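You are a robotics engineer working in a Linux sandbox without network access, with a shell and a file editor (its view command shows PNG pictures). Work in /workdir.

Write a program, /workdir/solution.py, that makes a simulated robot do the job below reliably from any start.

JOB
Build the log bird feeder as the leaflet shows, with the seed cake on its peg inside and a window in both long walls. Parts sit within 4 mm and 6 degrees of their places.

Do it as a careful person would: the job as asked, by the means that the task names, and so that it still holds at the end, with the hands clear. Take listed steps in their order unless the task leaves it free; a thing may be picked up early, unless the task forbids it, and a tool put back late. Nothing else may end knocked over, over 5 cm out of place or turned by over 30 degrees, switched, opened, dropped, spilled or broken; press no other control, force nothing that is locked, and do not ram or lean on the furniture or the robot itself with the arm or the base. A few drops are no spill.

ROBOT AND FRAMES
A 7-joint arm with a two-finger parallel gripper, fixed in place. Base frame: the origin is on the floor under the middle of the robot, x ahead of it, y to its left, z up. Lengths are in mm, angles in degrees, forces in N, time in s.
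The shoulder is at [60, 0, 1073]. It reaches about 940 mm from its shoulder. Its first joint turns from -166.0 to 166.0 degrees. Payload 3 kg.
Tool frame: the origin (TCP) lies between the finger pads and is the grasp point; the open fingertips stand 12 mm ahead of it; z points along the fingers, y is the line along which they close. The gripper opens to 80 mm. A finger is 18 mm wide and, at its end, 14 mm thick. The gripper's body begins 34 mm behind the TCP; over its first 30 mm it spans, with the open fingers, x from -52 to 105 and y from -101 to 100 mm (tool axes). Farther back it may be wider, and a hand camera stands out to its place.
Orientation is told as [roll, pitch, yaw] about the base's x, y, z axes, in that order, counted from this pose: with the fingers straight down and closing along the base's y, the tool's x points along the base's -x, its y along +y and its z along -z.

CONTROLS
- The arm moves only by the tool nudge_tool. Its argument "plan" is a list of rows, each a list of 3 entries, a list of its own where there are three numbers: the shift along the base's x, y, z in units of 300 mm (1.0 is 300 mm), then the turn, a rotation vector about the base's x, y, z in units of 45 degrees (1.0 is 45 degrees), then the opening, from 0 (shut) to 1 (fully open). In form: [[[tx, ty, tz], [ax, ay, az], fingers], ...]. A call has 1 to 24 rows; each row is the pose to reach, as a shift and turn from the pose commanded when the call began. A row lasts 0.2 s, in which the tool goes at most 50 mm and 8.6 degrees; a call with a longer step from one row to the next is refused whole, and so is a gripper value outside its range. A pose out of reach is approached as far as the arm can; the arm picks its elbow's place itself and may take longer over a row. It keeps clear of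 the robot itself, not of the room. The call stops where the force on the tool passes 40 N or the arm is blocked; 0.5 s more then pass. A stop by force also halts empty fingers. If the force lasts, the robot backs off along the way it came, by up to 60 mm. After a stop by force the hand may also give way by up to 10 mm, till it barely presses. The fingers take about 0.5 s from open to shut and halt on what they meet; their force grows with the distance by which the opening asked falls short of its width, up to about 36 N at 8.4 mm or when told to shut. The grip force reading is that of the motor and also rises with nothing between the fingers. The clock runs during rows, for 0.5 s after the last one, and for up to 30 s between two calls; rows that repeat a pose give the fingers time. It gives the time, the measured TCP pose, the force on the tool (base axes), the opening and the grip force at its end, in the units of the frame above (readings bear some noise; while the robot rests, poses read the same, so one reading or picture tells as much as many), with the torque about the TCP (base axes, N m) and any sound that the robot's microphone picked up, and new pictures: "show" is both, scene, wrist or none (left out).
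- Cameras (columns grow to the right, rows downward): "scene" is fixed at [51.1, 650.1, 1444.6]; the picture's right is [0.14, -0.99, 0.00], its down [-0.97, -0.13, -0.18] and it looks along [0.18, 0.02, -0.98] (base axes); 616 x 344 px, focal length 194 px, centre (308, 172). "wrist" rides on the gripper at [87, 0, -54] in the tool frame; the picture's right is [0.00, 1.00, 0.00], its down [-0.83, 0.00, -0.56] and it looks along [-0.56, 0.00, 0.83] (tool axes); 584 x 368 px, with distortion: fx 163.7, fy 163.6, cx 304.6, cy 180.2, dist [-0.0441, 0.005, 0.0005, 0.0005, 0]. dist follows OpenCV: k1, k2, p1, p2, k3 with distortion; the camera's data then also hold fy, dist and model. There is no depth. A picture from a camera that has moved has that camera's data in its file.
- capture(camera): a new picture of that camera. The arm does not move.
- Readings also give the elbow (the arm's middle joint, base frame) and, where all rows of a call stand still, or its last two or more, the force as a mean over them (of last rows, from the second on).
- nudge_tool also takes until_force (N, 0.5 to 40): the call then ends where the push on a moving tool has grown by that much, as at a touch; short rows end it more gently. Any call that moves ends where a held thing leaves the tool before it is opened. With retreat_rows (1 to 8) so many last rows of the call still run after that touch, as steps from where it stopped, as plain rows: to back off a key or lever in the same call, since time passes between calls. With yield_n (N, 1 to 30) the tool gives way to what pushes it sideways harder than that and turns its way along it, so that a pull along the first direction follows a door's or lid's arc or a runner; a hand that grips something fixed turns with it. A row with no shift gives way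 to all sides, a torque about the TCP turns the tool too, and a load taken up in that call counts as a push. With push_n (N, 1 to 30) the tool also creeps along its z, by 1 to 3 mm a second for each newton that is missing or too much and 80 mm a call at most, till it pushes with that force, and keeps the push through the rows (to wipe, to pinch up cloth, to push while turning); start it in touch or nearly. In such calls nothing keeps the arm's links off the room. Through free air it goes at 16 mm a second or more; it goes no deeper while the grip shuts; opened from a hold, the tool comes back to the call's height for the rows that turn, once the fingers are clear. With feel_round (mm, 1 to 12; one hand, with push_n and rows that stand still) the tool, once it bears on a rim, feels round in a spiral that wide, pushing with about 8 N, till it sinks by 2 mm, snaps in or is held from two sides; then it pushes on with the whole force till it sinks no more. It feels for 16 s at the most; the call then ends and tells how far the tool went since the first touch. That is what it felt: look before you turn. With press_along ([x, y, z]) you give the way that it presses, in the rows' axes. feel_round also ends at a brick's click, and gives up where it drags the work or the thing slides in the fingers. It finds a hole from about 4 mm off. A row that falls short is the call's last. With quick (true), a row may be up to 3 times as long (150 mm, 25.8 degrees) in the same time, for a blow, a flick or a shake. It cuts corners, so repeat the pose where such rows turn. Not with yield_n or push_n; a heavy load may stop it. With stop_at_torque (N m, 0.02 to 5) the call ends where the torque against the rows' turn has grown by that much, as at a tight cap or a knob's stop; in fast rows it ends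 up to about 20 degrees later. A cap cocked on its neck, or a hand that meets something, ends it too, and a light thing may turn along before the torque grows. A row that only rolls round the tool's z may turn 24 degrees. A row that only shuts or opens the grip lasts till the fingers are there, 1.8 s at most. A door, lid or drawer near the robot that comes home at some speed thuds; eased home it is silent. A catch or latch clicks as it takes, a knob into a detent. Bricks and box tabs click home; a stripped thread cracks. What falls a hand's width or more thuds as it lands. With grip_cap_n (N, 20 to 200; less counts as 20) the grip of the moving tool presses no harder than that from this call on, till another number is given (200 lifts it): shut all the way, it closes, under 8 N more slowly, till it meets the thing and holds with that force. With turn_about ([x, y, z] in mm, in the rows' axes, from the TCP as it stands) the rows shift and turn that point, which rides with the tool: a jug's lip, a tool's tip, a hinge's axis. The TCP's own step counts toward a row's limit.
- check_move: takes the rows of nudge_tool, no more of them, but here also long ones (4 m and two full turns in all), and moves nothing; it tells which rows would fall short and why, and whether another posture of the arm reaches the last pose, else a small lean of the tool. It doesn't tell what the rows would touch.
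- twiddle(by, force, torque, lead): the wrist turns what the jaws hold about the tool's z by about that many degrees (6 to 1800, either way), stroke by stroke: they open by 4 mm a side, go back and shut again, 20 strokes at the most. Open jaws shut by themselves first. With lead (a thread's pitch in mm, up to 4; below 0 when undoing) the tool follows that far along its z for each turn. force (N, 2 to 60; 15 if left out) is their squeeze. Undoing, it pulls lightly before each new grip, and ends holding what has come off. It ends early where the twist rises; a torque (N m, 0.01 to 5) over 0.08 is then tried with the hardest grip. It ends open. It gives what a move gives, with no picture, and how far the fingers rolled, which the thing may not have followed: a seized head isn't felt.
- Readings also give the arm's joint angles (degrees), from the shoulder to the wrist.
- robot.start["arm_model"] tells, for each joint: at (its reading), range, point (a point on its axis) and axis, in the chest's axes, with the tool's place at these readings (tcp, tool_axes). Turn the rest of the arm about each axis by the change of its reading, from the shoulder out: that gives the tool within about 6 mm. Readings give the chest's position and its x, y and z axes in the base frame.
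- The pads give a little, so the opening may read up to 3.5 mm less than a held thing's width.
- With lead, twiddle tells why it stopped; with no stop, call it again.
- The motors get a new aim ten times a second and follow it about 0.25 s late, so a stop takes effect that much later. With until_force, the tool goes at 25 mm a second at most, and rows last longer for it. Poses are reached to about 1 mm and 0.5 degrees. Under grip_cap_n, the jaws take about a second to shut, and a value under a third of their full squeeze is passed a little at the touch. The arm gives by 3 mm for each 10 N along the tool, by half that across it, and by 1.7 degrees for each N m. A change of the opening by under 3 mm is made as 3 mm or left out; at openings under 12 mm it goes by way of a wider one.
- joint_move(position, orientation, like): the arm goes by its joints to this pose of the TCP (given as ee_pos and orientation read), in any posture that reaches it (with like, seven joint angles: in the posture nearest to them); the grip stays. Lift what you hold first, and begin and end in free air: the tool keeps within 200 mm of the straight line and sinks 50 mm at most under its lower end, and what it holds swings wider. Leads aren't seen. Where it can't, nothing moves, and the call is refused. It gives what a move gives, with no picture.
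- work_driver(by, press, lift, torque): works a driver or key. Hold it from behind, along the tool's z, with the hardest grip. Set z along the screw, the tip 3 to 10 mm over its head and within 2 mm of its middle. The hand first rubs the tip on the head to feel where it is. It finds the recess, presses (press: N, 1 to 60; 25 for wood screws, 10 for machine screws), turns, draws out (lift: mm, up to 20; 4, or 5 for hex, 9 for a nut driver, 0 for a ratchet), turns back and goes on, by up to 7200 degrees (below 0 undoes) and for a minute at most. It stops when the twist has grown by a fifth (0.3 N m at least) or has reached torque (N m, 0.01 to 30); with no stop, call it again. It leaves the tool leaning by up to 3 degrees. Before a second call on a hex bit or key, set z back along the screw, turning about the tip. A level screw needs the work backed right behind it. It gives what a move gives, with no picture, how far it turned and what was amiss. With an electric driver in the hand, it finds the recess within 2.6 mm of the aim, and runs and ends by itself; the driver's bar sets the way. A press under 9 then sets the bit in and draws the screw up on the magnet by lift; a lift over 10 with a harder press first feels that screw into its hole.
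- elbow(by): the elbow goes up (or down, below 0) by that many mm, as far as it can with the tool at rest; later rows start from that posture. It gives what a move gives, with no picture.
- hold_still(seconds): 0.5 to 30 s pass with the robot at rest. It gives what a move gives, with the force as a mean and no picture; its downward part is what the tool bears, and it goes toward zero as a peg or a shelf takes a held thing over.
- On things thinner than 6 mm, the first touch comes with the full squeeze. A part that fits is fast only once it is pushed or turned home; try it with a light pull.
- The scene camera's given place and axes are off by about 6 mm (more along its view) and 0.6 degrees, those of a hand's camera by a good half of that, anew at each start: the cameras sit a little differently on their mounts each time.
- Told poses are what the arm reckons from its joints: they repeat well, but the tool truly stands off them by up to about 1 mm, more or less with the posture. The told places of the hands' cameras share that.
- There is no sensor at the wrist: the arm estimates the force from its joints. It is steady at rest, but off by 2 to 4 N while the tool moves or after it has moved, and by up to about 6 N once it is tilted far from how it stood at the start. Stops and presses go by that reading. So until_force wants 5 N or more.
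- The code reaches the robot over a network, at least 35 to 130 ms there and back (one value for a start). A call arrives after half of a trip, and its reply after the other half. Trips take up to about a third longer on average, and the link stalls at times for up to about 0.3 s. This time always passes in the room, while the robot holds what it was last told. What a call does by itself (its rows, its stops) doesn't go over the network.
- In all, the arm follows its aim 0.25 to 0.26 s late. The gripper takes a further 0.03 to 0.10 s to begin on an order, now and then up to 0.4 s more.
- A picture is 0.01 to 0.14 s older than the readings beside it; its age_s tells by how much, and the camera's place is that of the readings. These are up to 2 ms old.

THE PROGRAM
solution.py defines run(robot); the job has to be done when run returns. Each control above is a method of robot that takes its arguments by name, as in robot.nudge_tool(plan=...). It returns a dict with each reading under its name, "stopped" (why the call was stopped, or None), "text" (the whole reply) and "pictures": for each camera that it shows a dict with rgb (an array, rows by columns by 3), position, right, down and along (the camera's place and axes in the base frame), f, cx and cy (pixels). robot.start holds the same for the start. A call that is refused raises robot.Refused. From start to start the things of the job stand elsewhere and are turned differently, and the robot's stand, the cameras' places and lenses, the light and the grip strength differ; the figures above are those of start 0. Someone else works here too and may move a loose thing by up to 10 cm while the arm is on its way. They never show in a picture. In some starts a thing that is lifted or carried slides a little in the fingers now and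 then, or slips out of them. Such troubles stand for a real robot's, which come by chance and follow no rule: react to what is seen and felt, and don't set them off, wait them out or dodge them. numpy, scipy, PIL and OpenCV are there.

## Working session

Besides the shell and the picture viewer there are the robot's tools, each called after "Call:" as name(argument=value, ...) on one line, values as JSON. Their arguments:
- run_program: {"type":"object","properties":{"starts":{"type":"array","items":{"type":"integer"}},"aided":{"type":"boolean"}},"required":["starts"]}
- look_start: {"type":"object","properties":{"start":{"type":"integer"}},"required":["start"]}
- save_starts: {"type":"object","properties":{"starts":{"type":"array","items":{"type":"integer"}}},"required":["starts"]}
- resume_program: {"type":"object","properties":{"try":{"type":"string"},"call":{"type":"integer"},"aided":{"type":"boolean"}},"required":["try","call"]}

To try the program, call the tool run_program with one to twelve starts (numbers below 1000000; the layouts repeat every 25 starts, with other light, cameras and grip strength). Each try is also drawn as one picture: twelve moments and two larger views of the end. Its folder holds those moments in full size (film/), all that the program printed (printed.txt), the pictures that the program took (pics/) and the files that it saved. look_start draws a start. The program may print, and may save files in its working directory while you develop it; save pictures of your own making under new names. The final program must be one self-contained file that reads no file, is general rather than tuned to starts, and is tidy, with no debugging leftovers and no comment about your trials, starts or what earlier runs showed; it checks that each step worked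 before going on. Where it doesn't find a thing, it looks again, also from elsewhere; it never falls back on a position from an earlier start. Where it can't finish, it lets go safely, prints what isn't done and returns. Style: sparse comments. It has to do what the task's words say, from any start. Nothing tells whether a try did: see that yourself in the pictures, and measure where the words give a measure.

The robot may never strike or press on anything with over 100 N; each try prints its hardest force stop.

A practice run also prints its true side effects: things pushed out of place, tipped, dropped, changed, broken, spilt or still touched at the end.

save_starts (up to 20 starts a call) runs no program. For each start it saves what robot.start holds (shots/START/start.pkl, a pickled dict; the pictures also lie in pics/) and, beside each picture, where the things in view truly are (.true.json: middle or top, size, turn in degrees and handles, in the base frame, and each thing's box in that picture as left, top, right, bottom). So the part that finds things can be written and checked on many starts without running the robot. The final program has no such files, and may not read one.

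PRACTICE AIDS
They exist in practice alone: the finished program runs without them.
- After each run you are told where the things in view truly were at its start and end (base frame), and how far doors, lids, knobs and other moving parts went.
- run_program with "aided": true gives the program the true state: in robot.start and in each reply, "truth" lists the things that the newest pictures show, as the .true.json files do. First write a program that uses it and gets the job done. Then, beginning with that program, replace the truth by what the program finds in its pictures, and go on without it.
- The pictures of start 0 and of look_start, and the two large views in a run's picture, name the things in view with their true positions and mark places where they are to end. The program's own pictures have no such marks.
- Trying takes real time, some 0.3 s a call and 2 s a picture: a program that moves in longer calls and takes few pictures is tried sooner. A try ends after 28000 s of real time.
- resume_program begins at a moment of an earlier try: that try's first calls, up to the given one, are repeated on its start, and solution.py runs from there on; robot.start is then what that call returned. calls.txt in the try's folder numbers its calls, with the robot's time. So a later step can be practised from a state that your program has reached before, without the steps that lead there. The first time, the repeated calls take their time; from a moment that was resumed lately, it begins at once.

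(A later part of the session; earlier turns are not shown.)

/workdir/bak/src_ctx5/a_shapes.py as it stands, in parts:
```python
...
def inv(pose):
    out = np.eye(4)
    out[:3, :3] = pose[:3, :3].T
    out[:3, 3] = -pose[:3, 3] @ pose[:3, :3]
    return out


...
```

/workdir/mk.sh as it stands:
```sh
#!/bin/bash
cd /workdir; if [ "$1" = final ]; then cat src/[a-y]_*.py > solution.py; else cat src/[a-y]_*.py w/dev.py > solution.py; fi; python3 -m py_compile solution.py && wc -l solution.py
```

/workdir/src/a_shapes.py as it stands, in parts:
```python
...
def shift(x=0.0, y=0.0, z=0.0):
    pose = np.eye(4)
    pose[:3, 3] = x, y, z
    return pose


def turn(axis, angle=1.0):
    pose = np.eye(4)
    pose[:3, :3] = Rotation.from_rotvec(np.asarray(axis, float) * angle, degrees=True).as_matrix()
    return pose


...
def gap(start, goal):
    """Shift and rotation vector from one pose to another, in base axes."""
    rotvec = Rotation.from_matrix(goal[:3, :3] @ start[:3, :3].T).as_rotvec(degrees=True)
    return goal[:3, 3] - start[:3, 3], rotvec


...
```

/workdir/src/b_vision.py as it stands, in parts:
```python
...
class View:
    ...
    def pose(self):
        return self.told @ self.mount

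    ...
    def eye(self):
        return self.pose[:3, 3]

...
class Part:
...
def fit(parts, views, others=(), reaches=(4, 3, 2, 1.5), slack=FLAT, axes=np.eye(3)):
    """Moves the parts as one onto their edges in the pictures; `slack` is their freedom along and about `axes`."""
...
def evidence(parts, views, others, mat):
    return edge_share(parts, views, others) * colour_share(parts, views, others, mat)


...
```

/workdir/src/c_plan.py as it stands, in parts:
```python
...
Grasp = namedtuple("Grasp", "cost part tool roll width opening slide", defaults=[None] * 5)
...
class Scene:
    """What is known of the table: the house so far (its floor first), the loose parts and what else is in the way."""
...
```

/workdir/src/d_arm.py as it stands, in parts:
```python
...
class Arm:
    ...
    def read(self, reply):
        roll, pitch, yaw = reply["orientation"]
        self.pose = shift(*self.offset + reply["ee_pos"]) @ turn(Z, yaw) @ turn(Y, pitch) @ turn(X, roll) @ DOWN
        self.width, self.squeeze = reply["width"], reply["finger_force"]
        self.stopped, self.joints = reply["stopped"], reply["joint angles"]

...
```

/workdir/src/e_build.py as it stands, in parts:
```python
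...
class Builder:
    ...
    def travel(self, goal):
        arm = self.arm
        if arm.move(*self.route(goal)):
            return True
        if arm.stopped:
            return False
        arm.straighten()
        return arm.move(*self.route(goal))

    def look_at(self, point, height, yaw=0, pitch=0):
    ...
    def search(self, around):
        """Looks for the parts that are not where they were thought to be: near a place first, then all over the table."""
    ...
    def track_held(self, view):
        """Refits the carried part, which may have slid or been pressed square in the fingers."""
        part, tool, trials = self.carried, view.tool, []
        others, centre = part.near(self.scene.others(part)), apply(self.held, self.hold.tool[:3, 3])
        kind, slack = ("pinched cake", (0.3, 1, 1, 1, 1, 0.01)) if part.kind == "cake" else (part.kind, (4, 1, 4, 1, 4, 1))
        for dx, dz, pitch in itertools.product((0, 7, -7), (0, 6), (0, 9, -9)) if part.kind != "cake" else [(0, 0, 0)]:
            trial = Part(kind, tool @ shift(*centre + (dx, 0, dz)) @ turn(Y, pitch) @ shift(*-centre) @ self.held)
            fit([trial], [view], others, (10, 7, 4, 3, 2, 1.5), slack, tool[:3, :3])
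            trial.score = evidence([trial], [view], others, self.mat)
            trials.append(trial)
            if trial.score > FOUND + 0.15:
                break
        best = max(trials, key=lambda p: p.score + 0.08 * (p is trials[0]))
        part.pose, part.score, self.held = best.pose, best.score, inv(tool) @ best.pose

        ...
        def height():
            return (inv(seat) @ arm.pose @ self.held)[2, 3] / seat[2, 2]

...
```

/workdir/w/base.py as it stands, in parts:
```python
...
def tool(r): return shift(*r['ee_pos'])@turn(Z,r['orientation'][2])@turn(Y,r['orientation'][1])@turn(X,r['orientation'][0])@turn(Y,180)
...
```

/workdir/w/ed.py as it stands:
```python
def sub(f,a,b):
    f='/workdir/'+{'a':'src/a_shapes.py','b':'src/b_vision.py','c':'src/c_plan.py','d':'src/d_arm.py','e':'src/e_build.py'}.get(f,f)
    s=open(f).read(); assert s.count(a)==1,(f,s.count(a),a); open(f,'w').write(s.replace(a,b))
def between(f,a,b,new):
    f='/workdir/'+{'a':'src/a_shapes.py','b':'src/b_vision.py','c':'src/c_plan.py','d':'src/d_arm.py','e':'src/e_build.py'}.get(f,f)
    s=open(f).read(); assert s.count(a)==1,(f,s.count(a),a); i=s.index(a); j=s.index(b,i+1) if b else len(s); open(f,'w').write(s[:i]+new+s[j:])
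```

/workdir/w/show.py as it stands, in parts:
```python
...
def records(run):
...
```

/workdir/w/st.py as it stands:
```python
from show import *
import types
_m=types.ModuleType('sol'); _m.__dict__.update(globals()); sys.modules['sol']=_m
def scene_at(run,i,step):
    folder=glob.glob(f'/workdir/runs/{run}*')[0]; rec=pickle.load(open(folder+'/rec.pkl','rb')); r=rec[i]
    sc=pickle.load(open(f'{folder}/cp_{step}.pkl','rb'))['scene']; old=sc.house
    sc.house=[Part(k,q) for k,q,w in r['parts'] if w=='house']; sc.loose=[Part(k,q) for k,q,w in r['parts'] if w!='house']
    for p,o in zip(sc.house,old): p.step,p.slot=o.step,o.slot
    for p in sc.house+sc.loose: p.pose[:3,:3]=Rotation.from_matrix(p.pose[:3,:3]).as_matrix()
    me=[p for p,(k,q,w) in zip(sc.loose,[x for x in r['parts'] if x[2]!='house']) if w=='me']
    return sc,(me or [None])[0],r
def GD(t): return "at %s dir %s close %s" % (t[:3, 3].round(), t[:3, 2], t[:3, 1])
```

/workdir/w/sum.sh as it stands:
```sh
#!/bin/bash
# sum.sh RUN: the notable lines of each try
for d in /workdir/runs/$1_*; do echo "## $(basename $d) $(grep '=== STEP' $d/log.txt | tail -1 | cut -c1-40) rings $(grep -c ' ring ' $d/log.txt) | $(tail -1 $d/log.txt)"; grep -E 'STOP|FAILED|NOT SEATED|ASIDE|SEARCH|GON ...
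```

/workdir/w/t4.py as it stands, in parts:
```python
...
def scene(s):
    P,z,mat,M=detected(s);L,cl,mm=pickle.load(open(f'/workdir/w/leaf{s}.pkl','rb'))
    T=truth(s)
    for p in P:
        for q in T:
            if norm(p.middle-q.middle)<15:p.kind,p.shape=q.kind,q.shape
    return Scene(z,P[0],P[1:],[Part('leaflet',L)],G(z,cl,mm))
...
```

```bash
cd /workdir/w && cat > e1.py <<'EOF'
from ed import *
between('e','''        for dx, dz, pitch in itertools.product((0, 7, -7)''','''            trial.score = evidence([trial], [view], others, self.mat)
            trials.append(trial)
            if trial.score''','''        for sunk, pitch in itertools.product((0, 6), (0, 9, -9)) if part.kind != "cake" else [(0, 0)]:
            trial = Part(kind, shift(z=-sunk) @ tool @ shift(*centre) @ turn(Y, pitch) @ shift(*-centre) @ self.held)
            fit([trial], [view], others, (10, 7, 5), (0.02, *slack[1:]), tool[:3, :3])
            fit([trial], [view], others, (5, 4, 3, 2, 1.5), slack, tool[:3, :3])
''')
sub('e','''            else:
                return False
        return False
''','''            else:
                break
        return height() < enough
''')
EOF
python3 e1.py; cat > t13.py <<'EOF'
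from st import *
import re,sys
def V6(a, b): d = inv(a) @ b; return np.concatenate(gap(np.eye(4), d))
for run in sys.argv[1:]:
    rec,get=records(run); folder=glob.glob(f'/workdir/runs/{run}*')[0]
    L=open(folder+'/log.txt').read().split('\n'); items=[]
    for l in L:
        m=re.search(r'pick .* at \[(.*?)\]',l)
        if m: at=np.array(m.group(1).split(),float)
        m=re.search(r'held ([\d.]+) \[(.*?)\]',l)
        if m: items.append((float(m.group(1)),np.array(m.group(2).split(),float),at))
    for i,(s,d,at) in zip([i for i,r in enumerate(rec) if r['tag']=='held'],items):
        r,v,P=get(i); me=[p for p,x in zip(P,r['parts']) if x[2]=='me'][0]; after=me.pose.copy()
        b=Builder.__new__(Builder); b.mat=r['mat']; b.carried=me; b.scene=Scene(r['table'],P[0],[],None); b.scene.loose=P[1:]
        b.held=inv(v.tool)@after@inv(shift(*d[:3])@turn(d[3:])); b.hold=Grasp(0,me,shift(*at))
        b.track_held(v); e=V6(after,me.pose)
        if abs(e).max()>0.5 or abs(me.score-s)>0.06: print(run,i,me.kind,s,'%.2f'%me.score,'old',d,'change',e)
EOF
(OMP_NUM_THREADS=1 python3 t13.py 037_start30{0,1,3,6,7} 034_start208 > o1.txt &  OMP_NUM_THREADS=1 python3 t13.py 037_start3{10,13,17,18,20,22} > o2.txt; wait); cat o1.txt o2.txt
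```

```text
037_start300 83 ridge 0.64 0.37 old [-0.79  0.15  0.98 -0.02 -0.05  0.01] change [-0.06  0.08 -0.62  0.18  0.86 -0.09]
037_start303 17 notch-up log 0.53 0.45 old [-0.12  0.7   1.66  0.03 -0.92  0.29] change [ 0.16  0.01  1.02  0.17 -0.79 -0.04]
037_start303 42 notch-down log 0.65 0.71 old [ 0.08  1.67  0.8   2.01 -0.08  0.72] change [-0.16  0.75  0.05  2.13  0.04  0.06]
037_start303 43 notch-down log 0.68 0.72 old [ 0.09  0.65 -0.43  2.11  0.18 -0.02] change [-0.14  0.35  0.03  1.02  0.01  0.04]
037_start306 74 gable 0.46 0.52 old [ 0.24  0.34 -1.5   0.2   0.83 -0.32] change [-0.32  0.18  0.03  0.23  0.15  0.06]
037_start307 1 cake 0.32 0.41 old [ 0.03  0.07  0.05  0.57  0.49 -0.01] change [-0.01  0.44  0.12  1.24 -0.01  0.01]
037_start307 43 notch-down log 0.45 0.63 old [ 1.77 -0.08 -5.13  0.08 -6.83  0.07] change [ 0.12  0.01 -0.38  0.07 -0.31  0.  ]
037_start307 73 ridge 0.59 0.39 old [-5.58 -0.07  0.64  0.06 -0.4  -0.51] change [ 5.64 -0.83 -0.34 -1.24  0.43  0.01]
037_start307 75 ridge 0.57 0.45 old [ 0.89  0.06 -0.02 -0.03 -0.24  0.02] change [-0.64  0.02 -0.01  0.03  0.01  0.  ]
037_start307 79 ridge 0.45 0.20 old [ 4.61 -0.32 -0.49 -0.39  0.52  0.12] change [-4.44  0.29  0.67  0.4  -0.82  0.01]
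034_start208 45 notch-down log 0.48 0.50 old [ 0.04  0.34 -1.43 -0.22 -1.68 -0.31] change [ 0.2  -0.26 -0.4  -0.54 -0.4  -0.04]
034_start208 72 gable 0.6 0.70 old [-1.71  0.46 -1.19  0.25  1.68 -0.06] change [ 0.76  0.   -0.11 -0.02 -0.25  0.02]
037_start317 83 ridge 0.48 0.47 old [-0.47  0.35  0.36  0.32 -0.06 -0.21] change [-0.01 -0.34 -0.21 -0.55  0.24  0.02]
037_start318 5 cake 0.45 0.47 old [ 0.1   0.23  0.07  0.76  0.44 -0.01] change [ 0.03  0.14  0.03  0.58 -0.07  0.01]
037_start322 11 cake 0.34 0.37 old [-0.06  0.67  0.09  0.    0.61 -0.  ] change [-0.14  0.14  0.12  0.36  0.53  0.  ]
```

```bash
cd /workdir && ./mk.sh && echo "037_start324 2" > resume.txt && ls runs/037_start300 runs/037_start300/film | tr '\n' ' '
```

```text
1892 solution.py
runs/037_start300: calls.txt cp_0.pkl cp_1.pkl cp_10.pkl cp_2.pkl cp_3.pkl cp_4.pkl cp_5.pkl cp_6.pkl cp_7.pkl cp_8.pkl cp_9.pkl film film.png log.txt pics printed.txt rec.pkl replies.pkl solution.py spot_1.pkl spot_2.pkl spot_3.pkl spot_4.pkl spot_5.pkl  runs/037_start300/film: 00_0s.png 01_30s.png 02_46s.png 03_92s.png 04_146s.png 05_191s.png 06_240s.png 07_286s.png 08_355s.png 09_443s.png 10_520s.png 11_626s.png 
```

Call:
resume_program(try="037_start324", call=103)

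```text
start 324: the program ran to its end; ended at 583 s after 267 calls; force stops 0; side effects: none; picture: runs/040_start324/film.png
truly, at the start (base frame, mm): feeder floor middle [470.0, 343.0, 758.0], turned -45.0 degrees; seed cake middle [645.0, 102.0, 752.0], turned 120.0 degrees; short log middle [88.0, 564.0, 752.0], turned 44.0 degrees; short log middle [147.0, 486.0, 752.0], turned -109.0 degrees; window log middle [311.0, 824.0, 752.0], turned 113.0 degrees; window log middle [250.0, 656.0, 752.0], turned 30.0 degrees; short log middle [151.0, 719.0, 752.0], turned 33.0 degrees; short log middle [187.0, 394.0, 752.0], turned 20.0 degrees; window log middle [307.0, 625.0, 752.0], turned 46.0 degrees; window log middle [335.0, 599.0, 752.0], turned 45.0 degrees; short log middle [302.0, 274.0, 752.0], turned -96.0 degrees; short log middle [251.0, 361.0, 752.0], turned 45.0 degrees; gable middle [431.0, 539.0, 764.0], turned -151.0 degrees; roof half middle [668.0, 279.0, 750.0], turned -39.0 degrees; gable middle [570.0, 462.0, 764.0], turned 120.0 degrees; roof half middle [825.0, 181.0, 750.0], turned 167.0 degrees
truly, at the end (base frame, mm): feeder floor middle [470.0, 343.0, 758.0], turned -45.0 degrees; gable middle [450.0, 323.0, 842.0], turned -45.0 degrees; roof half middle [525.0, 311.0, 854.0], turned -45.0 degrees; gable middle [512.0, 385.0, 842.0], turned 135.0 degrees; roof half middle [437.0, 398.0, 854.0], turned 135.0 degrees; ridge beam middle [482.0, 354.0, 866.0], turned 45.0 degrees; leaflet middle [669.0, 619.0, 873.0], turned -46.0 degrees
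The bird feeder is built.
real 730 s, 55 pictures
```

```bash
cd /workdir/w && H=40 ./sum.sh 040
```

```text
## 040_start324  363  574  715 === STEP 10 end rings 3 |  370  583  730 END pics 55
 131  228  188   SLID notch-up log 0.60 [-0.79  0.17 -0.88  0.58  3.64 -0.36]
 249  405  437   SET ASIDE
 311  498  571 STOP stopped in row 1: the held thing left the tool [680.8, 267.4, 799.1] [1.8, -0.2, -1.4] 0.0
 311  498  571   TRAVEL FAILED [631.55  33.31 892.76  11.72   0.18  23.9 ] [675.45  23.24 798.7   27.96   0.1    0.  ] [25.2, 43.5, -2.1, 96.3, 2.1, 40.4, -29.1] []
 312  499  571   SEARCH [('roof half', 1)] [667.54 277.32 789.15]
 314  500  574    spotted 1 (260, 0.55, (0,)) [('roof half', array([672., 274., 751.]), 0.78, array([-0.,  0.,  1.]), False)]
 314  500  574   SEARCHED [('roof half', array([672., 274., 751.]), 0.78, array([-0.,  0.,  1.]), False)] missing []
 335  533  632 STOP stopped in row 3: the held thing left the tool [803.2, 159.2, 790.5] [1.4, -0.1, -2.1] 0.0
 336  533  633   SEARCH [('roof half', 1)] [825.98 180.88 780.12]
 338  536  638    spotted 1 (260, 0.55, (0,)) [('roof half', array([824., 177., 751.]), 0.76, array([-0., -0.,  1.]), False)]
 338  536  638   SEARCHED [('roof half', array([824., 177., 751.]), 0.76, array([-0., -0.,  1.]), False)] missing []
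 338  536  638   PICK FAILED 79.6
 345  547  656 STOP stopped in row 10: the held thing left the tool [681.4, 315.4, 930.8] [0.5, 0.0, -2.1] 0.0
 345  547  656 SOUND thud
 345  547  656   TRAVEL FAILED [601.59  48.13 892.48  -3.43   0.09 -24.1 ] [697.11  26.85 930.5   36.85   0.1   -9.9 ] [30.1, 31.6, -2.0, 96.4, -9.7, 46.7, -28.9] []
 346  548  657   SEARCH [('roof half', 1)] [706.32 322.94 924.16]
 348  550  661    spotted 1 (260, 0.55, (0,)) [('roof half', array([753., 284., 751.]), 0.79, array([-0., -0.,  1.]), False)]
 348  550  661   SEARCHED [('roof half', array([753., 284., 751.]), 0.79, array([-0., -0.,  1.]), False)] missing []
```

Call:
run_program(starts=[302,304,305,308,309,311,312,315,316,319,321,323])

```text
start 302: the program ran to its end; ended at 683 s after 438 calls; force stops 0; side effects: none; picture: runs/041_start302/film.png
truly, at the start (base frame, mm): 
truly, at the end (base frame, mm): feeder floor middle [424.0, 449.0, 758.0], turned -94.0 degrees; window log middle [394.0, 451.0, 780.0], turned -94.0 degrees; short log middle [434.0, 391.0, 793.0], turned -4.0 degrees; short log middle [435.0, 390.0, 768.0], turned -4.0 degrees; gable middle [395.0, 451.0, 842.0], turned 86.0 degrees; roof half middle [434.0, 386.0, 854.0], turned -94.0 degrees; gable middle [482.0, 445.0, 842.0], turned 86.0 degrees; roof half middle [443.0, 510.0, 854.0], turned 86.0 degrees; ridge beam middle [439.0, 448.0, 866.0], turned 176.0 degrees; perch middle [351.0, 454.0, 773.0], turned 86.0 degrees; leaflet middle [684.0, 587.0, 873.0], turned -43.0 degrees
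The bird feeder is built.
real 1400 s, 112 pictures

start 304: the program ran to its end; ended at 629 s after 364 calls; force stops 0; side effects: none; picture: runs/041_start304/film.png
truly, at the start (base frame, mm): feeder floor middle [359.0, 496.0, 758.0], turned 100.0 degrees; seed cake middle [436.0, 322.0, 752.0], turned 129.0 degrees; short log middle [-99.0, 311.0, 752.0], turned -34.0 degrees; short log middle [-145.0, 571.0, 752.0], turned 47.0 degrees; window log middle [-2.0, 735.0, 752.0], turned -82.0 degrees; window log middle [-23.0, 501.0, 752.0], turned 97.0 degrees; short log middle [52.0, 351.0, 752.0], turned 83.0 degrees; short log middle [197.0, 337.0, 752.0], turned 104.0 degrees; window log middle [24.0, 543.0, 752.0], turned 90.0 degrees; window log middle [70.0, 549.0, 752.0], turned 96.0 degrees; short log middle [118.0, 339.0, 752.0], turned 101.0 degrees; short log middle [301.0, 297.0, 752.0], turned 139.0 degrees; gable middle [120.0, 526.0, 764.0], turned -85.0 degrees; roof half middle [545.0, 508.0, 750.0], turned 0.0 degrees; gable middle [202.0, 584.0, 764.0], turned 76.0 degrees; roof half middle [675.0, 584.0, 750.0], turned 176.0 degrees
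truly, at the end (base frame, mm): feeder floor middle [359.0, 496.0, 758.0], turned 100.0 degrees; gable middle [302.0, 485.0, 842.0], turned -79.0 degrees; roof half middle [333.0, 554.0, 854.0], turned 101.0 degrees; gable middle [388.0, 501.0, 842.0], turned 101.0 degrees; roof half middle [356.0, 432.0, 854.0], turned -79.0 degrees; ridge beam middle [344.0, 493.0, 866.0], turned -170.0 degrees; perch middle [431.0, 510.0, 773.0], turned 101.0 degrees
The bird feeder is built.
real 1313 s, 90 pictures

start 305: the program ran to its end; ended at 638 s after 397 calls; force stops 0; side effects: none; picture: runs/041_start305/film.png
truly, at the start (base frame, mm): 
truly, at the end (base frame, mm): feeder floor middle [373.0, 476.0, 758.0], turned 63.0 degrees; window log middle [400.0, 463.0, 780.0], turned 63.0 degrees; window log middle [322.0, 502.0, 780.0], turned 63.0 degrees; short log middle [335.0, 431.0, 793.0], turned 153.0 degrees; short log middle [334.0, 431.0, 768.0], turned -27.0 degrees; gable middle [400.0, 462.0, 842.0], turned 63.0 degrees; roof half middle [389.0, 537.0, 854.0], turned 63.0 degrees; gable middle [322.0, 502.0, 842.0], turned 63.0 degrees; roof half middle [333.0, 427.0, 854.0], turned -117.0 degrees; ridge beam middle [360.0, 482.0, 866.0], turned -27.0 degrees; perch middle [439.0, 442.0, 773.0], turned -117.0 degrees; leaflet middle [543.0, 717.0, 873.0], turned -45.0 degrees
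The bird feeder is built.
real 1297 s, 105 pictures

start 308: the program ran to its end; ended at 1406 s after 788 calls; force stops 0; side effects: none; picture: runs/041_start308/film.png
truly, at the start (base frame, mm): feeder floor middle [429.0, 286.0, 758.0], turned -43.0 degrees; seed cake middle [577.0, 243.0, 752.0], turned -45.0 degrees; short log middle [134.0, 589.0, 752.0], turned 46.0 degrees; short log middle [165.0, 548.0, 752.0], turned 40.0 degrees; window log middle [302.0, 738.0, 752.0], turned 73.0 degrees; window log middle [205.0, 813.0, 752.0], turned 56.0 degrees; short log middle [203.0, 522.0, 752.0], turned 45.0 degrees; short log middle [225.0, 482.0, 752.0], turned 41.0 degrees; window log middle [332.0, 635.0, 752.0], turned 45.0 degrees; window log middle [368.0, 603.0, 752.0], turned 45.0 degrees; short log middle [94.0, 660.0, 752.0], turned 69.0 degrees; short log middle [305.0, 432.0, 752.0], turned -85.0 degrees; gable middle [387.0, 570.0, 764.0], turned 45.0 degrees; roof half middle [711.0, 302.0, 750.0], turned -49.0 degrees; gable middle [529.0, 538.0, 764.0], turned 95.0 degrees; roof half middle [767.0, 115.0, 750.0], turned -5.0 degrees
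truly, at the end (base frame, mm): feeder floor middle [471.0, 274.0, 758.0], turned -67.0 degrees; seed cake middle [485.0, 281.0, 768.0], turned -51.0 degrees; short log middle [506.0, 224.0, 817.0], turned 23.0 degrees; short log middle [461.0, 332.0, 793.0], turned 23.0 degrees; window log middle [525.0, 296.0, 780.0], turned 113.0 degrees; window log middle [444.0, 262.0, 780.0], turned 113.0 degrees; short log middle [507.0, 225.0, 793.0], turned 23.0 degrees; short log middle [462.0, 333.0, 768.0], turned 23.0 degrees; window log middle [524.0, 295.0, 805.0], turned 113.0 degrees; window log middle [443.0, 260.0, 805.0], turned 113.0 degrees; short log middle [461.0, 330.0, 817.0], turned 23.0 degrees; short log middle [507.0, 226.0, 768.0], turned -157.0 degrees; gable middle [545.0, 559.0, 764.0], turned 135.0 degrees; roof half middle [711.0, 302.0, 750.0], turned -49.0 degrees; gable middle [497.0, 271.0, 838.0], turned 112.0 degrees; roof half middle [767.0, 115.0, 750.0], turned -5.0 degrees
Stopped: the gable would not go in. Not built in: 2 x gable, 1 x ridge, 2 x roof half.
real 2293 s, 249 pictures

start 309: the program ran to its end; ended at 868 s after 489 calls; force stops 0; side effects: none; picture: runs/041_start309/film.png
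truly, at the start (base frame, mm): 
truly, at the end (base frame, mm): feeder floor middle [497.0, 476.0, 758.0], turned -137.0 degrees; gable middle [538.0, 433.0, 842.0], turned 43.0 degrees; roof half middle [464.0, 422.0, 854.0], turned -137.0 degrees; gable middle [478.0, 497.0, 842.0], turned 43.0 degrees; roof half middle [553.0, 507.0, 854.0], turned 43.0 degrees; ridge beam middle [508.0, 465.0, 866.0], turned -47.0 degrees; perch middle [447.0, 529.0, 773.0], turned -136.0 degrees; leaflet middle [712.0, 632.0, 873.0], turned -41.0 degrees
The bird feeder is built.
real 1589 s, 131 pictures

start 311: the program ran to its end; ended at 1428 s after 801 calls; force stops 0; side effects: none; picture: runs/041_start311/film.png
truly, at the start (base frame, mm): 
truly, at the end (base frame, mm): feeder floor middle [475.0, 389.0, 758.0], turned -146.0 degrees; seed cake middle [484.0, 376.0, 768.0], turned 122.0 degrees; short log middle [532.0, 411.0, 793.0], turned -55.0 degrees; short log middle [532.0, 409.0, 768.0], turned -55.0 degrees; window log middle [509.0, 341.0, 780.0], turned 34.0 degrees; window log middle [459.0, 413.0, 780.0], turned -146.0 degrees; short log middle [436.0, 345.0, 793.0], turned 125.0 degrees; short log middle [436.0, 344.0, 768.0], turned 124.0 degrees; window log middle [459.0, 414.0, 805.0], turned 35.0 degrees; window log middle [509.0, 341.0, 805.0], turned 35.0 degrees; short log middle [533.0, 410.0, 817.0], turned -55.0 degrees; short log middle [437.0, 344.0, 817.0], turned 124.0 degrees; gable middle [505.0, 348.0, 838.0], turned 35.0 degrees; roof half middle [366.0, 670.0, 750.0], turned 60.0 degrees; gable middle [455.0, 420.0, 838.0], turned 35.0 degrees; roof half middle [810.0, 182.0, 750.0], turned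 -157.0 degrees
Stopped: the roof half would not go in. Not built in: 2 x roof half.
real 2389 s, 241 pictures

start 312: the program ran to its end; ended at 670 s after 385 calls; force stops 0; side effects: none; picture: runs/041_start312/film.png
truly, at the start (base frame, mm): 
truly, at the end (base frame, mm): feeder floor middle [592.0, 187.0, 758.0], turned 39.0 degrees; short log middle [538.0, 163.0, 793.0], turned -50.0 degrees; window log middle [555.0, 233.0, 780.0], turned -140.0 degrees; window log middle [611.0, 166.0, 780.0], turned 40.0 degrees; short log middle [627.0, 236.0, 817.0], turned -51.0 degrees; short log middle [627.0, 237.0, 793.0], turned 130.0 degrees; window log middle [610.0, 165.0, 805.0], turned 39.0 degrees; short log middle [627.0, 236.0, 768.0], turned 129.0 degrees; short log middle [538.0, 162.0, 768.0], turned -51.0 degrees; gable middle [555.0, 233.0, 842.0], turned -141.0 degrees; roof half middle [631.0, 239.0, 854.0], turned 39.0 degrees; gable middle [610.0, 165.0, 842.0], turned 39.0 degrees; roof half middle [535.0, 160.0, 854.0], turned -141.0 degrees; ridge beam middle [583.0, 199.0, 866.0], turned -51.0 degrees; perch middle [638.0, 131.0, 773.0], turned 39.0 degrees; leaflet middle [765.0, 396.0, 873.0], turned -45.0 degrees
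The bird feeder is built.
real 1363 s, 94 pictures

start 315: the program ran to its end; ended at 672 s after 409 calls; force stops 0; side effects: none; picture: runs/041_start315/film.png
truly, at the start (base frame, mm): feeder floor middle [386.0, 460.0, 758.0], turned 42.0 degrees; seed cake middle [323.0, 263.0, 752.0], turned -34.0 degrees; short log middle [-118.0, 644.0, 752.0], turned 176.0 degrees; short log middle [-28.0, 564.0, 752.0], turned 25.0 degrees; window log middle [72.0, 833.0, 752.0], turned -4.0 degrees; window log middle [145.0, 756.0, 752.0], turned 46.0 degrees; short log middle [85.0, 461.0, 752.0], turned 60.0 degrees; short log middle [23.0, 525.0, 752.0], turned 43.0 degrees; window log middle [136.0, 652.0, 752.0], turned 49.0 degrees; window log middle [249.0, 676.0, 752.0], turned 45.0 degrees; short log middle [217.0, 352.0, 752.0], turned -52.0 degrees; short log middle [161.0, 447.0, 752.0], turned -137.0 degrees; gable middle [233.0, 609.0, 764.0], turned 44.0 degrees; roof half middle [521.0, 329.0, 750.0], turned -34.0 degrees; gable middle [309.0, 620.0, 764.0], turned 51.0 degrees; roof half middle [609.0, 160.0, 750.0], turned -163.0 degrees
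truly, at the end (base frame, mm): gable middle [407.0, 440.0, 842.0], turned 43.0 degrees; roof half middle [422.0, 515.0, 854.0], turned 43.0 degrees; gable middle [347.0, 505.0, 842.0], turned 43.0 degrees; roof half middle [331.0, 431.0, 854.0], turned -137.0 degrees; ridge beam middle [377.0, 472.0, 866.0], turned -47.0 degrees; leaflet middle [627.0, 565.0, 873.0], turned -47.0 degrees
The bird feeder is built.
real 1356 s, 96 pictures

start 316: the program ran to its end; ended at 609 s after 356 calls; force stops 0; side effects: none; picture: runs/041_start316/film.png
truly, at the start (base frame, mm): 
truly, at the end (base frame, mm): feeder floor middle [402.0, 332.0, 758.0], turned 123.0 degrees; gable middle [427.0, 348.0, 842.0], turned 123.0 degrees; roof half middle [423.0, 272.0, 854.0], turned -57.0 degrees; gable middle [353.0, 301.0, 842.0], turned 123.0 degrees; roof half middle [357.0, 377.0, 854.0], turned 122.0 degrees; ridge beam middle [390.0, 324.0, 866.0], turned -147.0 degrees; perch middle [463.0, 372.0, 773.0], turned -57.0 degrees
The bird feeder is built.
real 1267 s, 84 pictures

start 319: the program ran to its end; ended at 685 s after 391 calls; force stops 0; side effects: none; picture: runs/041_start319/film.png
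truly, at the start (base frame, mm): 
truly, at the end (base frame, mm): feeder floor middle [513.0, 459.0, 758.0], turned -48.0 degrees; short log middle [486.0, 512.0, 768.0], turned 42.0 degrees; gable middle [557.0, 499.0, 842.0], turned 132.0 degrees; roof half middle [565.0, 423.0, 854.0], turned -48.0 degrees; gable middle [491.0, 440.0, 842.0], turned -48.0 degrees; roof half middle [482.0, 515.0, 854.0], turned 132.0 degrees; ridge beam middle [524.0, 469.0, 866.0], turned -138.0 degrees; perch middle [459.0, 410.0, 773.0], turned 132.0 degrees; leaflet middle [712.0, 732.0, 873.0], turned -47.0 degrees
The bird feeder is built.
real 1401 s, 102 pictures

start 321: the program ran to its end; ended at 637 s after 370 calls; force stops 0; side effects: none; picture: runs/041_start321/film.png
truly, at the start (base frame, mm): 
truly, at the end (base frame, mm): feeder floor middle [494.0, 445.0, 758.0], turned -40.0 degrees; window log middle [476.0, 423.0, 780.0], turned 140.0 degrees; window log middle [477.0, 423.0, 805.0], turned 140.0 degrees; gable middle [533.0, 491.0, 842.0], turned 140.0 degrees; roof half middle [457.0, 496.0, 854.0], turned 140.0 degrees; gable middle [477.0, 423.0, 842.0], turned 140.0 degrees; roof half middle [552.0, 417.0, 854.0], turned -39.0 degrees; ridge beam middle [504.0, 457.0, 866.0], turned -130.0 degrees; perch middle [447.0, 389.0, 773.0], turned -40.0 degrees; leaflet middle [758.0, 663.0, 873.0], turned -43.0 degrees
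The bird feeder is built.
real 1387 s, 88 pictures

start 323: the program ran to its end; ended at 732 s after 409 calls; force stops 1, the hardest at 40 N; side effects: none; picture: runs/041_start323/film.png
truly, at the start (base frame, mm): feeder floor middle [519.0, 113.0, 758.0], turned 89.0 degrees; seed cake middle [349.0, 208.0, 752.0], turned 79.0 degrees; short log middle [409.0, 545.0, 752.0], turned 88.0 degrees; short log middle [349.0, 571.0, 752.0], turned 79.0 degrees; window log middle [771.0, 506.0, 752.0], turned 28.0 degrees; window log middle [580.0, 513.0, 752.0], turned 21.0 degrees; short log middle [398.0, 416.0, 752.0], turned 0.0 degrees; short log middle [411.0, 359.0, 752.0], turned 0.0 degrees; window log middle [594.0, 415.0, 752.0], turned -2.0 degrees; window log middle [588.0, 374.0, 752.0], turned 0.0 degrees; short log middle [421.0, 322.0, 752.0], turned 1.0 degrees; short log middle [407.0, 268.0, 752.0], turned -1.0 degrees; gable middle [599.0, 329.0, 764.0], turned 4.0 degrees; roof half middle [616.0, -87.0, 750.0], turned -91.0 degrees; gable middle [586.0, 252.0, 764.0], turned 9.0 degrees; roof half middle [619.0, -254.0, 750.0], turned 41.0 degrees
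truly, at the end (base frame, mm): feeder floor middle [519.0, 113.0, 758.0], turned 89.0 degrees; window log middle [549.0, 113.0, 780.0], turned -90.0 degrees; window log middle [461.0, 113.0, 780.0], turned 90.0 degrees; short log middle [505.0, 171.0, 768.0], turned -1.0 degrees; gable middle [549.0, 113.0, 842.0], turned 90.0 degrees; roof half middle [504.0, 51.0, 854.0], turned -90.0 degrees; gable middle [461.0, 114.0, 842.0], turned 90.0 degrees; roof half middle [506.0, 175.0, 854.0], turned 89.0 degrees; ridge beam middle [505.0, 113.0, 866.0], turned 180.0 degrees; leaflet middle [820.0, 120.0, 873.0], turned -91.0 degrees
The bird feeder is built.
real 1411 s, 108 pictures
```

```bash
cd /workdir/w && H=30 W=150 ./sum.sh 041 | grep -vE 'spotted|TRAVEL FAILED.*\[\]$|  SEARCH \[|PICK FAILED'
```

```text
## 041_start302  431  674 1388 === STEP 10 end rings 7 |  438  683 1400 END pics 112
 242  416  942   INSERT FAILED
 262  448 1009   SET ASIDE
 276  462 1033   SET ASIDE
 290  477 1060   SET ASIDE
 304  491 1086   SET ASIDE
 318  506 1115   SET ASIDE
 332  521 1143   SET ASIDE
## 041_start304  356  613 1299 === STEP 10 end rings 5 |  364  629 1313 END pics 90
  69  135  376   SEARCHED [('gable', array([101., 524., 748.]), 0.4, array([0., 1., 0.]), False)] missing []
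 120  238  527   there False gable 0.40 [ 0.  0.  0.  0.  0. -0.]
 180  328  708   there False gable 0.40 [ 0.  0.  0.  0.  0. -0.]
 195  348  765   there False gable 0.40 [ 0.  0.  0.  0.  0. -0.]
 195  348  765   GONE [('gable', array([101.49, 523.7 , 747.92]))]
 195  348  765   BACK OFF [  0.08   0.47 -54.88   0.    -0.     0.08] 24.7
 198  350  771   SEARCHED [('gable', array([119., 525., 763.]), 0.63, array([-0., -0.,  1.]), False)] missing []
 234  408  902   there False short log 0.61 [ 0.  0.  0. -0. -0.  0.]
 234  408  902   BACK OFF [  0.11   0.52 -54.83  -0.2    0.3   -0.07] 40.3
 237  413  908   SEARCHED [('short log', array([-170.,  486.,  751.]), 0.81, array([0., 0., 1.]), False)] missing []
 280  482 1032   SLID gable 0.40 [ 0.18 -0.05 -0.57 -0.34  0.47 -0.03]
## 041_start305  390  627 1284 === STEP 10 end rings 6 |  397  638 1297 END pics 105
 224  371  839   SET ASIDE
 345  548 1182   NOT SEATED 0.59 [-1.31 -0.88  2.02 -0.5   0.64  0.06]
## 041_start308  285  471 1051 === STEP 7 gable rings 7 |  788 1406 2293 END pics 249
 182  328  776   INSERT FAILED
 217  378  885   SET ASIDE
 322  538 1209   SEARCHED [] missing [('notch-up log', 1)]
 322  538 1209   NOT SEATED 0.30 [ 0.03  2.4   2.69 16.69 -1.12  0.03]
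 332  584 1242   SLID gable 0.41 [-3.46  0.38 -0.94 -0.01  8.9  -0.59]
 332  584 1243   house False [0.05] [ 0. -0. -0. -0. -0. -0.]
 332  584 1243   SET ASIDE
 335  588 1254   SLID gable 0.40 [ 0.2   0.27 -0.02 -0.13 -0.34  0.32]
 344  602 1280   HOUSE MOVED [ 52.15  -2.14   0.29  -0.    -0.   -15.4 ]
 355  630 1324   house False [0.03] [-0.  0.  0. -0.  0.  0.]
 355  630 1324   SET ASIDE
 367  646 1354   HOUSE MOVED [ 30.69 -32.46  -0.34  -0.     0.    -8.43]
 375  665 1375   house False [0.11, 0.13] [-0. -0.  0.  0. -0.  0.]
 375  665 1375   SET ASIDE
 387  683 1406   HOUSE MOVED [-0.16 -0.11 -0.54  0.    0.    0.66]
 395  701 1427   house False [0.13, 0.14] [0. 0. 0. 0. 0. 0.]
 395  701 1427   SET ASIDE
 407  719 1458   HOUSE MOVED [ 0.04 -0.28  0.26  0.    0.    0.1 ]
 415  737 1479   house False [0.13, 0.14] [ 0.  0.  0. -0. -0.  0.]
 415  737 1479   SET ASIDE
 427  755 1506   HOUSE MOVED [ 0.09  0.24 -0.07  0.    0.   -0.01]
 435  772 1523   house False [0.12, 0.13] [ 0.  0.  0. -0. -0. -0.]
 435  772 1523   SET ASIDE
 447  790 1552   HOUSE MOVED [ 0.03 -0.28 -0.03  0.    0.   -0.04]
 455  808 1570   house False [0.13, 0.13] [-0.  0.  0.  0. -0.  0.]
 455  808 1570   SET ASIDE
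 467  826 1597   HOUSE MOVED [ 0.03  0.3   0.02  0.    0.   -0.01]
 475  844 1614   house False [0.12, 0.13] [ 0.  0.  0. -0.  0. -0.]
## 041_start309  482  859 1580 === STEP 10 end rings 9 |  489  868 1589 END pics 131
  57  119  351   SEARCHED [('gable', array([355., 589., 765.]), 0.68, array([ 0., -0.,  1.]), False)] missing []
 251  428  961   INSERT FAILED
 268  451 1009   SET ASIDE
 336  555 1208   DRAG roof half [869.33 304.84 749.98] [-59.99  -0.98   0.  ] at [906. 236. 768.] dir [ 0.64  0.01 -0.77] close [-0.37 -0.87 -0.32]
 347  598 1235   DRAGGED (array([-19.3 ,   2.55,   0.  ]), array([ -0.  ,   0.  , -31.24])) True
 355  610 1252   SLID roof half 0.54 [ 0.33 -1.81  2.96 -2.7   0.02  0.47]
 355  610 1254   house False [0.19, 0.19] [ 0.  0.  0. -0.  0. -0.]
 355  610 1254   SET ASIDE
 367  629 1283   HOUSE MOVED [-0.58 -0.8  -0.35  0.   -0.    0.33]
 375  649 1305   house False [0.18, 0.18] [ 0. -0.  0.  0.  0. -0.]
 375  649 1305   SET ASIDE
 387  669 1336   HOUSE MOVED [-0.11 -0.12 -0.05  0.   -0.    0.02]
 395  689 1358   house False [0.19, 0.19] [-0.  0.  0.  0. -0. -0.]
 395  689 1358   SET ASIDE
 407  708 1392   HOUSE MOVED [ 0.07  0.05  0.12 -0.   -0.    0.02]
 415  729 1415   house False [0.15, 0.15] [-0.  0. -0. -0. -0.  0.]
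 415  729 1415   SET ASIDE
 427  747 1445   HOUSE MOVED [ 0.02  0.02 -0.25  0.   -0.   -0.05]
 435  767 1463   house False [0.16, 0.17] [ 0.  0.  0. -0. -0. -0.]
 435  767 1463   SET ASIDE
 447  786 1494   HOUSE MOVED [-0.21  0.18  0.05  0.   -0.    0.05]
 455  806 1514   house False [0.17, 0.17] [ 0.  0.  0.  0.  0. -0.]
 455  806 1514   SET ASIDE
 467  825 1543   HOUSE MOVED [ 0.14  0.05  0.15  0.   -0.   -0.03]
## 041_start311  330  537 1254 === STEP 9 roof half rings 9 |  801 1428 2389 END pics 241
 124  234  535   there False notch-up log 0.70 [-0. -0. -0. -0.  0.  0.]
 124  234  535   BACK OFF [  0.31   0.24 -55.28   0.1   -0.    -0.3 ] 39.6
 127  237  544   SEARCHED [('notch-up log', array([335., 698., 752.]), 0.71, array([-0., -0.,  1.]), False)] missing []
 199  338  771   SLID notch-down log 0.59 [-0.81  0.34 -0.28  0.04  2.96 -0.11]
 295  477 1069   SLID ridge 0.56 [ -0.04   0.42 -19.18   0.08   0.54   0.38]
 304  500 1150   INSERT FAILED
 313  513 1187   NOT SEATED 0.82 [-1.89 -0.29  3.73 -0.11 -0.5   0.1 ]
 338  554 1275   house False [0.09] [ 0. -0.  0. -0. -0.  0.]
 338  554 1275   SET ASIDE
 350  570 1306   HOUSE MOVED [-0.12 -0.16  0.52  0.   -0.    0.07]
 358  591 1325   house False [0.09] [ 0.  0.  0.  0.  0. -0.]
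 358  591 1325   SET ASIDE
 370  609 1353   HOUSE MOVED [-0.03 -0.21 -0.14 -0.   -0.   -0.02]
 378  630 1373   house False [0.1, 0.1] [ 0.  0.  0. -0.  0.  0.]
 378  630 1373   SET ASIDE
 390  650 1406   HOUSE MOVED [-0.06  0.13  0.09  0.   -0.   -0.03]
 398  670 1427   house False [0.09] [ 0. -0.  0.  0. -0. -0.]
 398  670 1427   SET ASIDE
 410  687 1461   HOUSE MOVED [-0.02 -0.08 -0.    0.   -0.   -0.  ]
 418  707 1484   house False [0.09] [-0.  0.  0. -0.  0.  0.]
 418  707 1484   SET ASIDE
 430  724 1518   HOUSE MOVED [-0.03  0.06 -0.04  0.   -0.    0.01]
 438  744 1538   house False [0.1] [ 0. -0.  0. -0. -0.  0.]
 438  744 1538   SET ASIDE
 450  761 1565   HOUSE MOVED [-0.    0.02  0.24 -0.   -0.    0.04]
 458  781 1589   house False [0.1, 0.1] [ 0. -0.  0.  0.  0.  0.]
 458  781 1589   SET ASIDE
## 041_start312  377  657 1350 === STEP 10 end rings 13 |  385  670 1363 END pics 94
 114  210  472 STOP stopped in row 3: the held thing left the tool [391.7, 552.6, 789.6] [0.0, 0.6, 0.5] 0.0
 123  224  522   SEARCHED [('notch-up log', array([366., 579., 752.]), 0.59, array([-0.  , -0.04,  1.  ]), True)] missing []
 213  380  843   SLID notch-down log 0.30 [ 0.01 -0.02  2.49 -0.34 -1.44 -0.39]
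 238  428  961   INSERT FAILED
 246  443  998   INSERT FAILED
 293  515 1128   SET ASIDE
 309  534 1166   SLID gable 0.29 [-0.23  0.39 -0.01 -0.32  0.47 -0.17]
 324  557 1211   SLID gable 0.37 [-0.75  0.4  -0.58 -0.16  1.28 -0.3 ]
 354  613 1291   SLID roof half 0.37 [ 0.11 -0.75  0.06  0.09 -0.02  0.04]
## 041_start315  402  661 1344 === STEP 10 end rings 14 |  409  672 1356 END pics 96
 114  215  475   SLID notch-up log 0.75 [-1.09  0.33 -3.35 -0.35  4.46 -0.03]
 249  416  891   INSERT FAILED
 265  437  932 STOP stopped in row 4: the held thing left the tool [236.0, 606.9, 869.1] [-0.8, 1.5, 1.3] 0.0
 265  437  932   TRAVEL FAILED [579.61  60.42 862.89 -17.74  -0.1    0.2 ] [630.92  73.84 868.85 -29.54  -0.1    0.2 ] [70.2, 29.4, 3.8, 109.1, -2.6, 
 268  439  937   SEARCHED [('gable', array([203., 632., 749.]), 0.57, array([0., 1., 0.]), False)] missing []
 292  475 1012 STOP stopped in row 3: the held thing left the tool [217.5, 644.0, 787.2] [-0.1, 1.7, -0.4] 0.0
 295  477 1017   SEARCHED [('gable', array([202., 634., 749.]), 0.78, array([0., 1., 0.]), False)] missing []
 301  486 1028   SET ASIDE
 302  486 1030   SLID gable 0.05 [-1.18  3.41  1.18  1.43  2.83  2.84]
 304  488 1035   SLID gable 0.19 [-0.67  0.74  0.64  2.41  2.05  0.94]
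 315  503 1057   SET ASIDE
 318  506 1066   SLID gable 0.02 [-0.61  3.09  0.85  3.69 -0.37 -0.84]
 323  512 1077   there False gable 0.02 [0. 0. 0. 0. 0. 0.]
 326  520 1088   SEARCHED [('gable', array([147., 655., 764.]), 0.83, array([-0.,  0.,  1.]), False)] missing []
 355  575 1209   INSERT FAILED
 387  627 1279   SLID roof half 0.46 [ 0.77 -0.38 -1.59 -2.92  0.49  0.35]
 393  644 1318   INSERT FAILED
## 041_start316  349  601 1257 === STEP 10 end rings 13 |  356  609 1267 END pics 84
  81  162  432   there False short log 0.71 [-0.  0.  0.  0.  0. -0.]
  81  162  432   BACK OFF [ -0.55  -0.68 -54.33  -0.1   -0.4    0.09] 24.4
  84  165  437   SEARCHED [('short log', array([253., 364., 752.]), 0.71, array([ 0., -0.,  1.]), False)] missing []
 242  420  947   SLID short log 0.56 [-1.68  0.28 -4.72  0.17  4.86 -0.05]
## 041_start319  384  676 1389 === STEP 10 end rings 9 |  391  685 1401 END pics 102
  75  202  543   SEARCHED [('notch-up log', array([291., 750., 753.]), 0.69, array([-0.,  0.,  1.]), False)] missing []
 119  275  690   SLID short log 0.82 [ 0.08 -0.34 -2.73  0.05 -0.05 -0.2 ]
 156  331  803 STOP stopped in row 3: the held thing left the tool [254.7, 793.3, 791.5] [-0.1, -0.1, -0.1] 0.0
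 159  334  808   SEARCHED [('notch-up log', array([277., 819., 753.]), 0.64, array([-0.,  0.,  1.]), False)] missing []
 214  412  943   SET ASIDE
 297  540 1188   INSERT FAILED
 347  617 1307   SLID ridge 0.38 [-0.21 -0.45 -0.14 -0.65  0.28 -0.02]
## 041_start321  363  628 1376 === STEP 10 end rings 12 |  370  637 1387 END pics 88
 129  246  578   SLID notch-up log 0.45 [-2.08 -0.17 -3.89 -0.29  5.61 -0.27]
 145  270  630 STOP stopped in row 3: the held thing left the tool [242.8, 564.1, 789.8] [-0.1, 2.9, 0.2] 0.0
 148  272  634   SEARCHED [('short log', array([243., 563., 753.]), 0.7, array([0., 0., 1.]), False)] missing []
 189  333  778   SLID notch-down log 0.38 [-1.01  0.35 -0.66  0.33  2.35 -0.11]
 253  433  991   SLID perch 0.43 [ 0.25  0.39 -3.97  0.28 -0.48 -0.05]
 336  575 1298   house False [0.2, 0.19] [-0.  0. -0.  0. -0. -0.]
 336  575 1298   SET ASIDE
 348  593 1338   HOUSE MOVED [ 0.26 -0.26  0.49 -0.    0.    0.03]
## 041_start323  402  724 1401 === STEP 10 end rings 9 |  409  732 1411 END pics 108
  84  219  520   SEARCHED [('notch-down log', array([588., 376., 752.]), 0.58, array([0., 0., 1.]), False), ('notch-down log', array([594., 416., 752.
 106  270  614   there False short log 0.77 [-0.  0.  0. -0.  0.  0.]
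 106  270  614   BACK OFF [  0.26   0.29 -54.56   0.2    0.1    0.16] 40.4
 109  273  620   SEARCHED [('short log', array([479., 295., 752.]), 0.59, array([-0.,  0.,  1.]), False)] missing []
 246  479  996   there False short log 0.63 [-0. -0.  0. -0. -0.  0.]
 246  479  996   BACK OFF [  0.16   0.45 -54.71   0.     0.2   -0.02] 24.6
 249  482 1002   SEARCHED [('short log', array([421., 323., 752.]), 0.71, array([0., 0., 1.]), False)] missing []
 255  495 1020   SET ASIDE
 329  607 1224   INSERT FAILED
 364  664 1309   SLID ridge 0.37 [ 0.34 -0.07  0.63 -0.21 -0.4   0.12]
 376  681 1333 STOP stopped in row 1: the force on the tool passed its limit at 40 N (the readings are from after the stop) [616.1, -104.8, 759.3] [-1
```

```bash
cd /workdir/w && awk '$1>=258 && $1<=338' ../runs/041_start311/log.txt | cut -c1-5,16-150; python3 show.py 041_start311 | tr '|' '\n' | sed -n '66,95p' | tr '\n' '|'
```

```text
 259   there True gable 0.47 [ 0.33  0.17 -0.   -0.   -0.   -0.07]
 262   grip 17.7 27.8
 265   held 0.57 [-0.02  0.68 -0.57  0.36  0.28  0.03] w 17.7
 265   house True [0.48] [-0.05  0.04  0.05  0.   -0.    0.11]
 265   slot [-0.2  -0.09  0.    0.    0.    0.05]
 267   insert from [-0.14  0.45  8.64  0.06 -0.32  0.03]
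 268      down [-0.03  0.33 -0.76  0.16 -0.02  0.03] [-0.1, 0.6, 2.5]
 268   inserted
 272   house True [0.5] [ 0.1   0.12 -0.36  0.   -0.   -0.08]
 272   slot [ 0.15  0.1  -0.   -0.   -0.    0.04]
 272   seated 0.56 [ 0.62  0.36 -0.   -0.   -0.    0.03]
 272 pick gable [402. 203. 765.] c0.0 at [ 0.  0. 26.] dir [ 0.  0. -1.] close [0. 1. 0.] open 40
 274   there True gable 0.45 [ 0.15 -0.3   0.    0.   -0.    0.01]
 277   grip 17.7 28.3
 280   held 0.53 [-0.42  0.4  -1.17 -0.06  0.75 -0.09] w 17.7
 280   house True [0.36] [ 0.32  0.15  0.14 -0.   -0.   -0.07]
 280   slot [ 0.06 -0.13 -0.    0.    0.    0.01]
 282   insert from [-0.26  0.23  9.01 -0.06  0.05 -0.07]
 283      down [ 0.09  0.17 -1.28 -0.06  0.25 -0.07] [1.1, 0.0, 2.9]
 283   inserted
 287   house True [0.46] [ 0.17  0.16 -0.14 -0.   -0.   -0.05]
 287   slot [-0.01  0.18 -0.   -0.   -0.   -0.01]
 287   seated 0.53 [ 0.73  0.12 -0.   -0.   -0.   -0.12]
 287 === STEP 8 ridge
 287 pick ridge [543.  43. 760.] c0.0 at [ 0.  0. 20.] dir [ 0.  0. -1.] close [0. 1. 0.] open 36
 289   there True ridge 0.69 [ 0.36  0.27  0.    0.   -0.   -0.22]
 292   grip 13.5 27.6
 295   held 0.56 [ -0.04   0.42 -19.18   0.08   0.54   0.38] w 13.2
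 295   SLID ridge 0.56 [ -0.04   0.42 -19.18   0.08   0.54   0.38]
 295   house True [0.25, 0.26] [-1.34 -0.03  0.35  0.   -0.    0.15]
 295   slot [-0.22  0.68 -0.    0.   -0.   -0.07]
 297   insert from [ 0.44  0.18 23.35  0.08 -0.06  0.05]
 298      down [ 1.2  -0.45  4.65 -0.02  0.04  0.05] [-0.6, 0.8, 1.8]
 299      ring [ 1.53  0.02  2.75 -0.02 -0.16  0.65] [-1.0, 0.2, 0.7]
 300      down [ 1.74 -0.37  2.85 -0.02 -0.16  0.65] [-1.3, 0.5, 1.2]
 301      ring [ 0.77  0.19  2.65 -0.12 -0.06  0.75] [-0.1, 0.8, 2.2]
 302      ring [ 1.26 -0.05  2.45 -0.12  0.24  0.65] [-0.5, 0.1, 2.6]
 303      ring [ 1.67 -0.06  2.55 -0.22  0.04  0.65] [0.9, 0.2, 3.7]
 304      ring [ 2.77 -0.4   2.45 -0.12  0.34  0.75] [0.7, 0.2, 4.1]
 304   INSERT FAILED
 306   held 0.59 [ 0.3   0.12  0.06  0.24 -0.99 -0.02] w 13.2
 306   house True [0.27, 0.27] [ 0.14  0.05 -0.01  0.   -0.    0.06]
 306   slot [-0.21  0.67 -0.    0.   -0.   -0.06]
 308   insert from [ 0.08  0.3  23.87 -0.18 -0.25  0.15]
 309      down [ 0.76 -0.65  1.47 -0.18 -0.25  0.15] [-1.0, 0.5, 2.4]
 309   inserted
 313   house True [0.24, 0.24] [ 0.19 -0.12  0.06 -0.   -0.   -0.06]
 313   slot [ 0.19 -0.69 -0.   -0.    0.   -0.06]
 313   NOT SEATED 0.82 [-1.89 -0.29  3.73 -0.11 -0.5   0.1 ]
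 313 pick ridge [484. 374. 870.] c0.0 at [ 0.  0. 17.] dir [ 0.  0. -1.] close [0. 1. 0.] open 36
 315   there True ridge 0.71 [ 0.41  0.21 -0.23  0.28  0.14  0.01]
 318   grip 13.8 27.5
 321   held 0.46 [-0.23 -0.11 -1.75 -0.72 -0.06 -0.06] w 13.8
 321   house True [0.23, 0.24] [-0.21  0.25  0.03 -0.   -0.    0.  ]
 321   slot [-0.18  0.7  -0.    0.   -0.   -0.06]
 323   insert from [-0.08 -0.11 24.32  0.05 -0.02  0.11]
 324      down [ 1.13 -0.57  3.12 -0.15  0.28  0.11] [0.0, 0.9, 1.5]
 325      ring [ 1.15 -0.27  1.52 -0.25 -0.22  0.71] [-0.3, -0.1, 0.5]
 326      down [ 1.87 -0.67  1.12 -0.35 -0.22  0.71] [-2.0, 0.6, 6.0]
 326   inserted
 330   house True [0.26, 0.26] [ 0.1   0.31  0.08 -0.   -0.   -0.04]
 330   slot [ 0.18 -0.69 -0.   -0.    0.   -0.06]
 330   seated 0.71 [ 0.44  0.76 -0.   -0.    0.    0.2 ]
 330 === STEP 9 roof half
 330 pick roof half [640. 280. 750.] c1.3 at [-0. 17. 20.] dir [ 0.  0. -1.] close [ 0. -1.  0.] open 33
 332   there True roof half 0.72 [ 0.03 -0.28  0.   -0.    0.   -0.05]
 335   grip 11.7 27.5
 338   held 0.52 [-0.01 -0.58  0.6  -0.05  0.1   0.17] w 11.7
 338   house False [0.09] [ 0. -0.  0. -0. -0.  0.]
 338   SET ASIDE
 65 slot  | 66 seated gable | 67 there gable | 68 held gable | 69 slot gable | 70 slot  | 71 seated gable | 72 there ridge | 73 held ridge | 74 slot ridge | 75 held ridge | 76 slot ridge | 77 slot  | 78 seated ridge | 79 there ridge | 80 held ridge | 81 slot ridge | 82 slot  | 83 seated ridge | 84 there roof ha | 85 held roof ha | 86 held roof ha | 87 held roof ha | 88 there roof ha | 89 there roof ha | 90 held roof ha | 91 held roof ha | 92 held roof ha | 93 there roof ha | 94 there roof ha |
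```

```bash
cd /workdir/w && K=2 C=20,300,150,460 N=2 python3 show.py 041_start311 71 73 83 85
```

```text
(no output)
```

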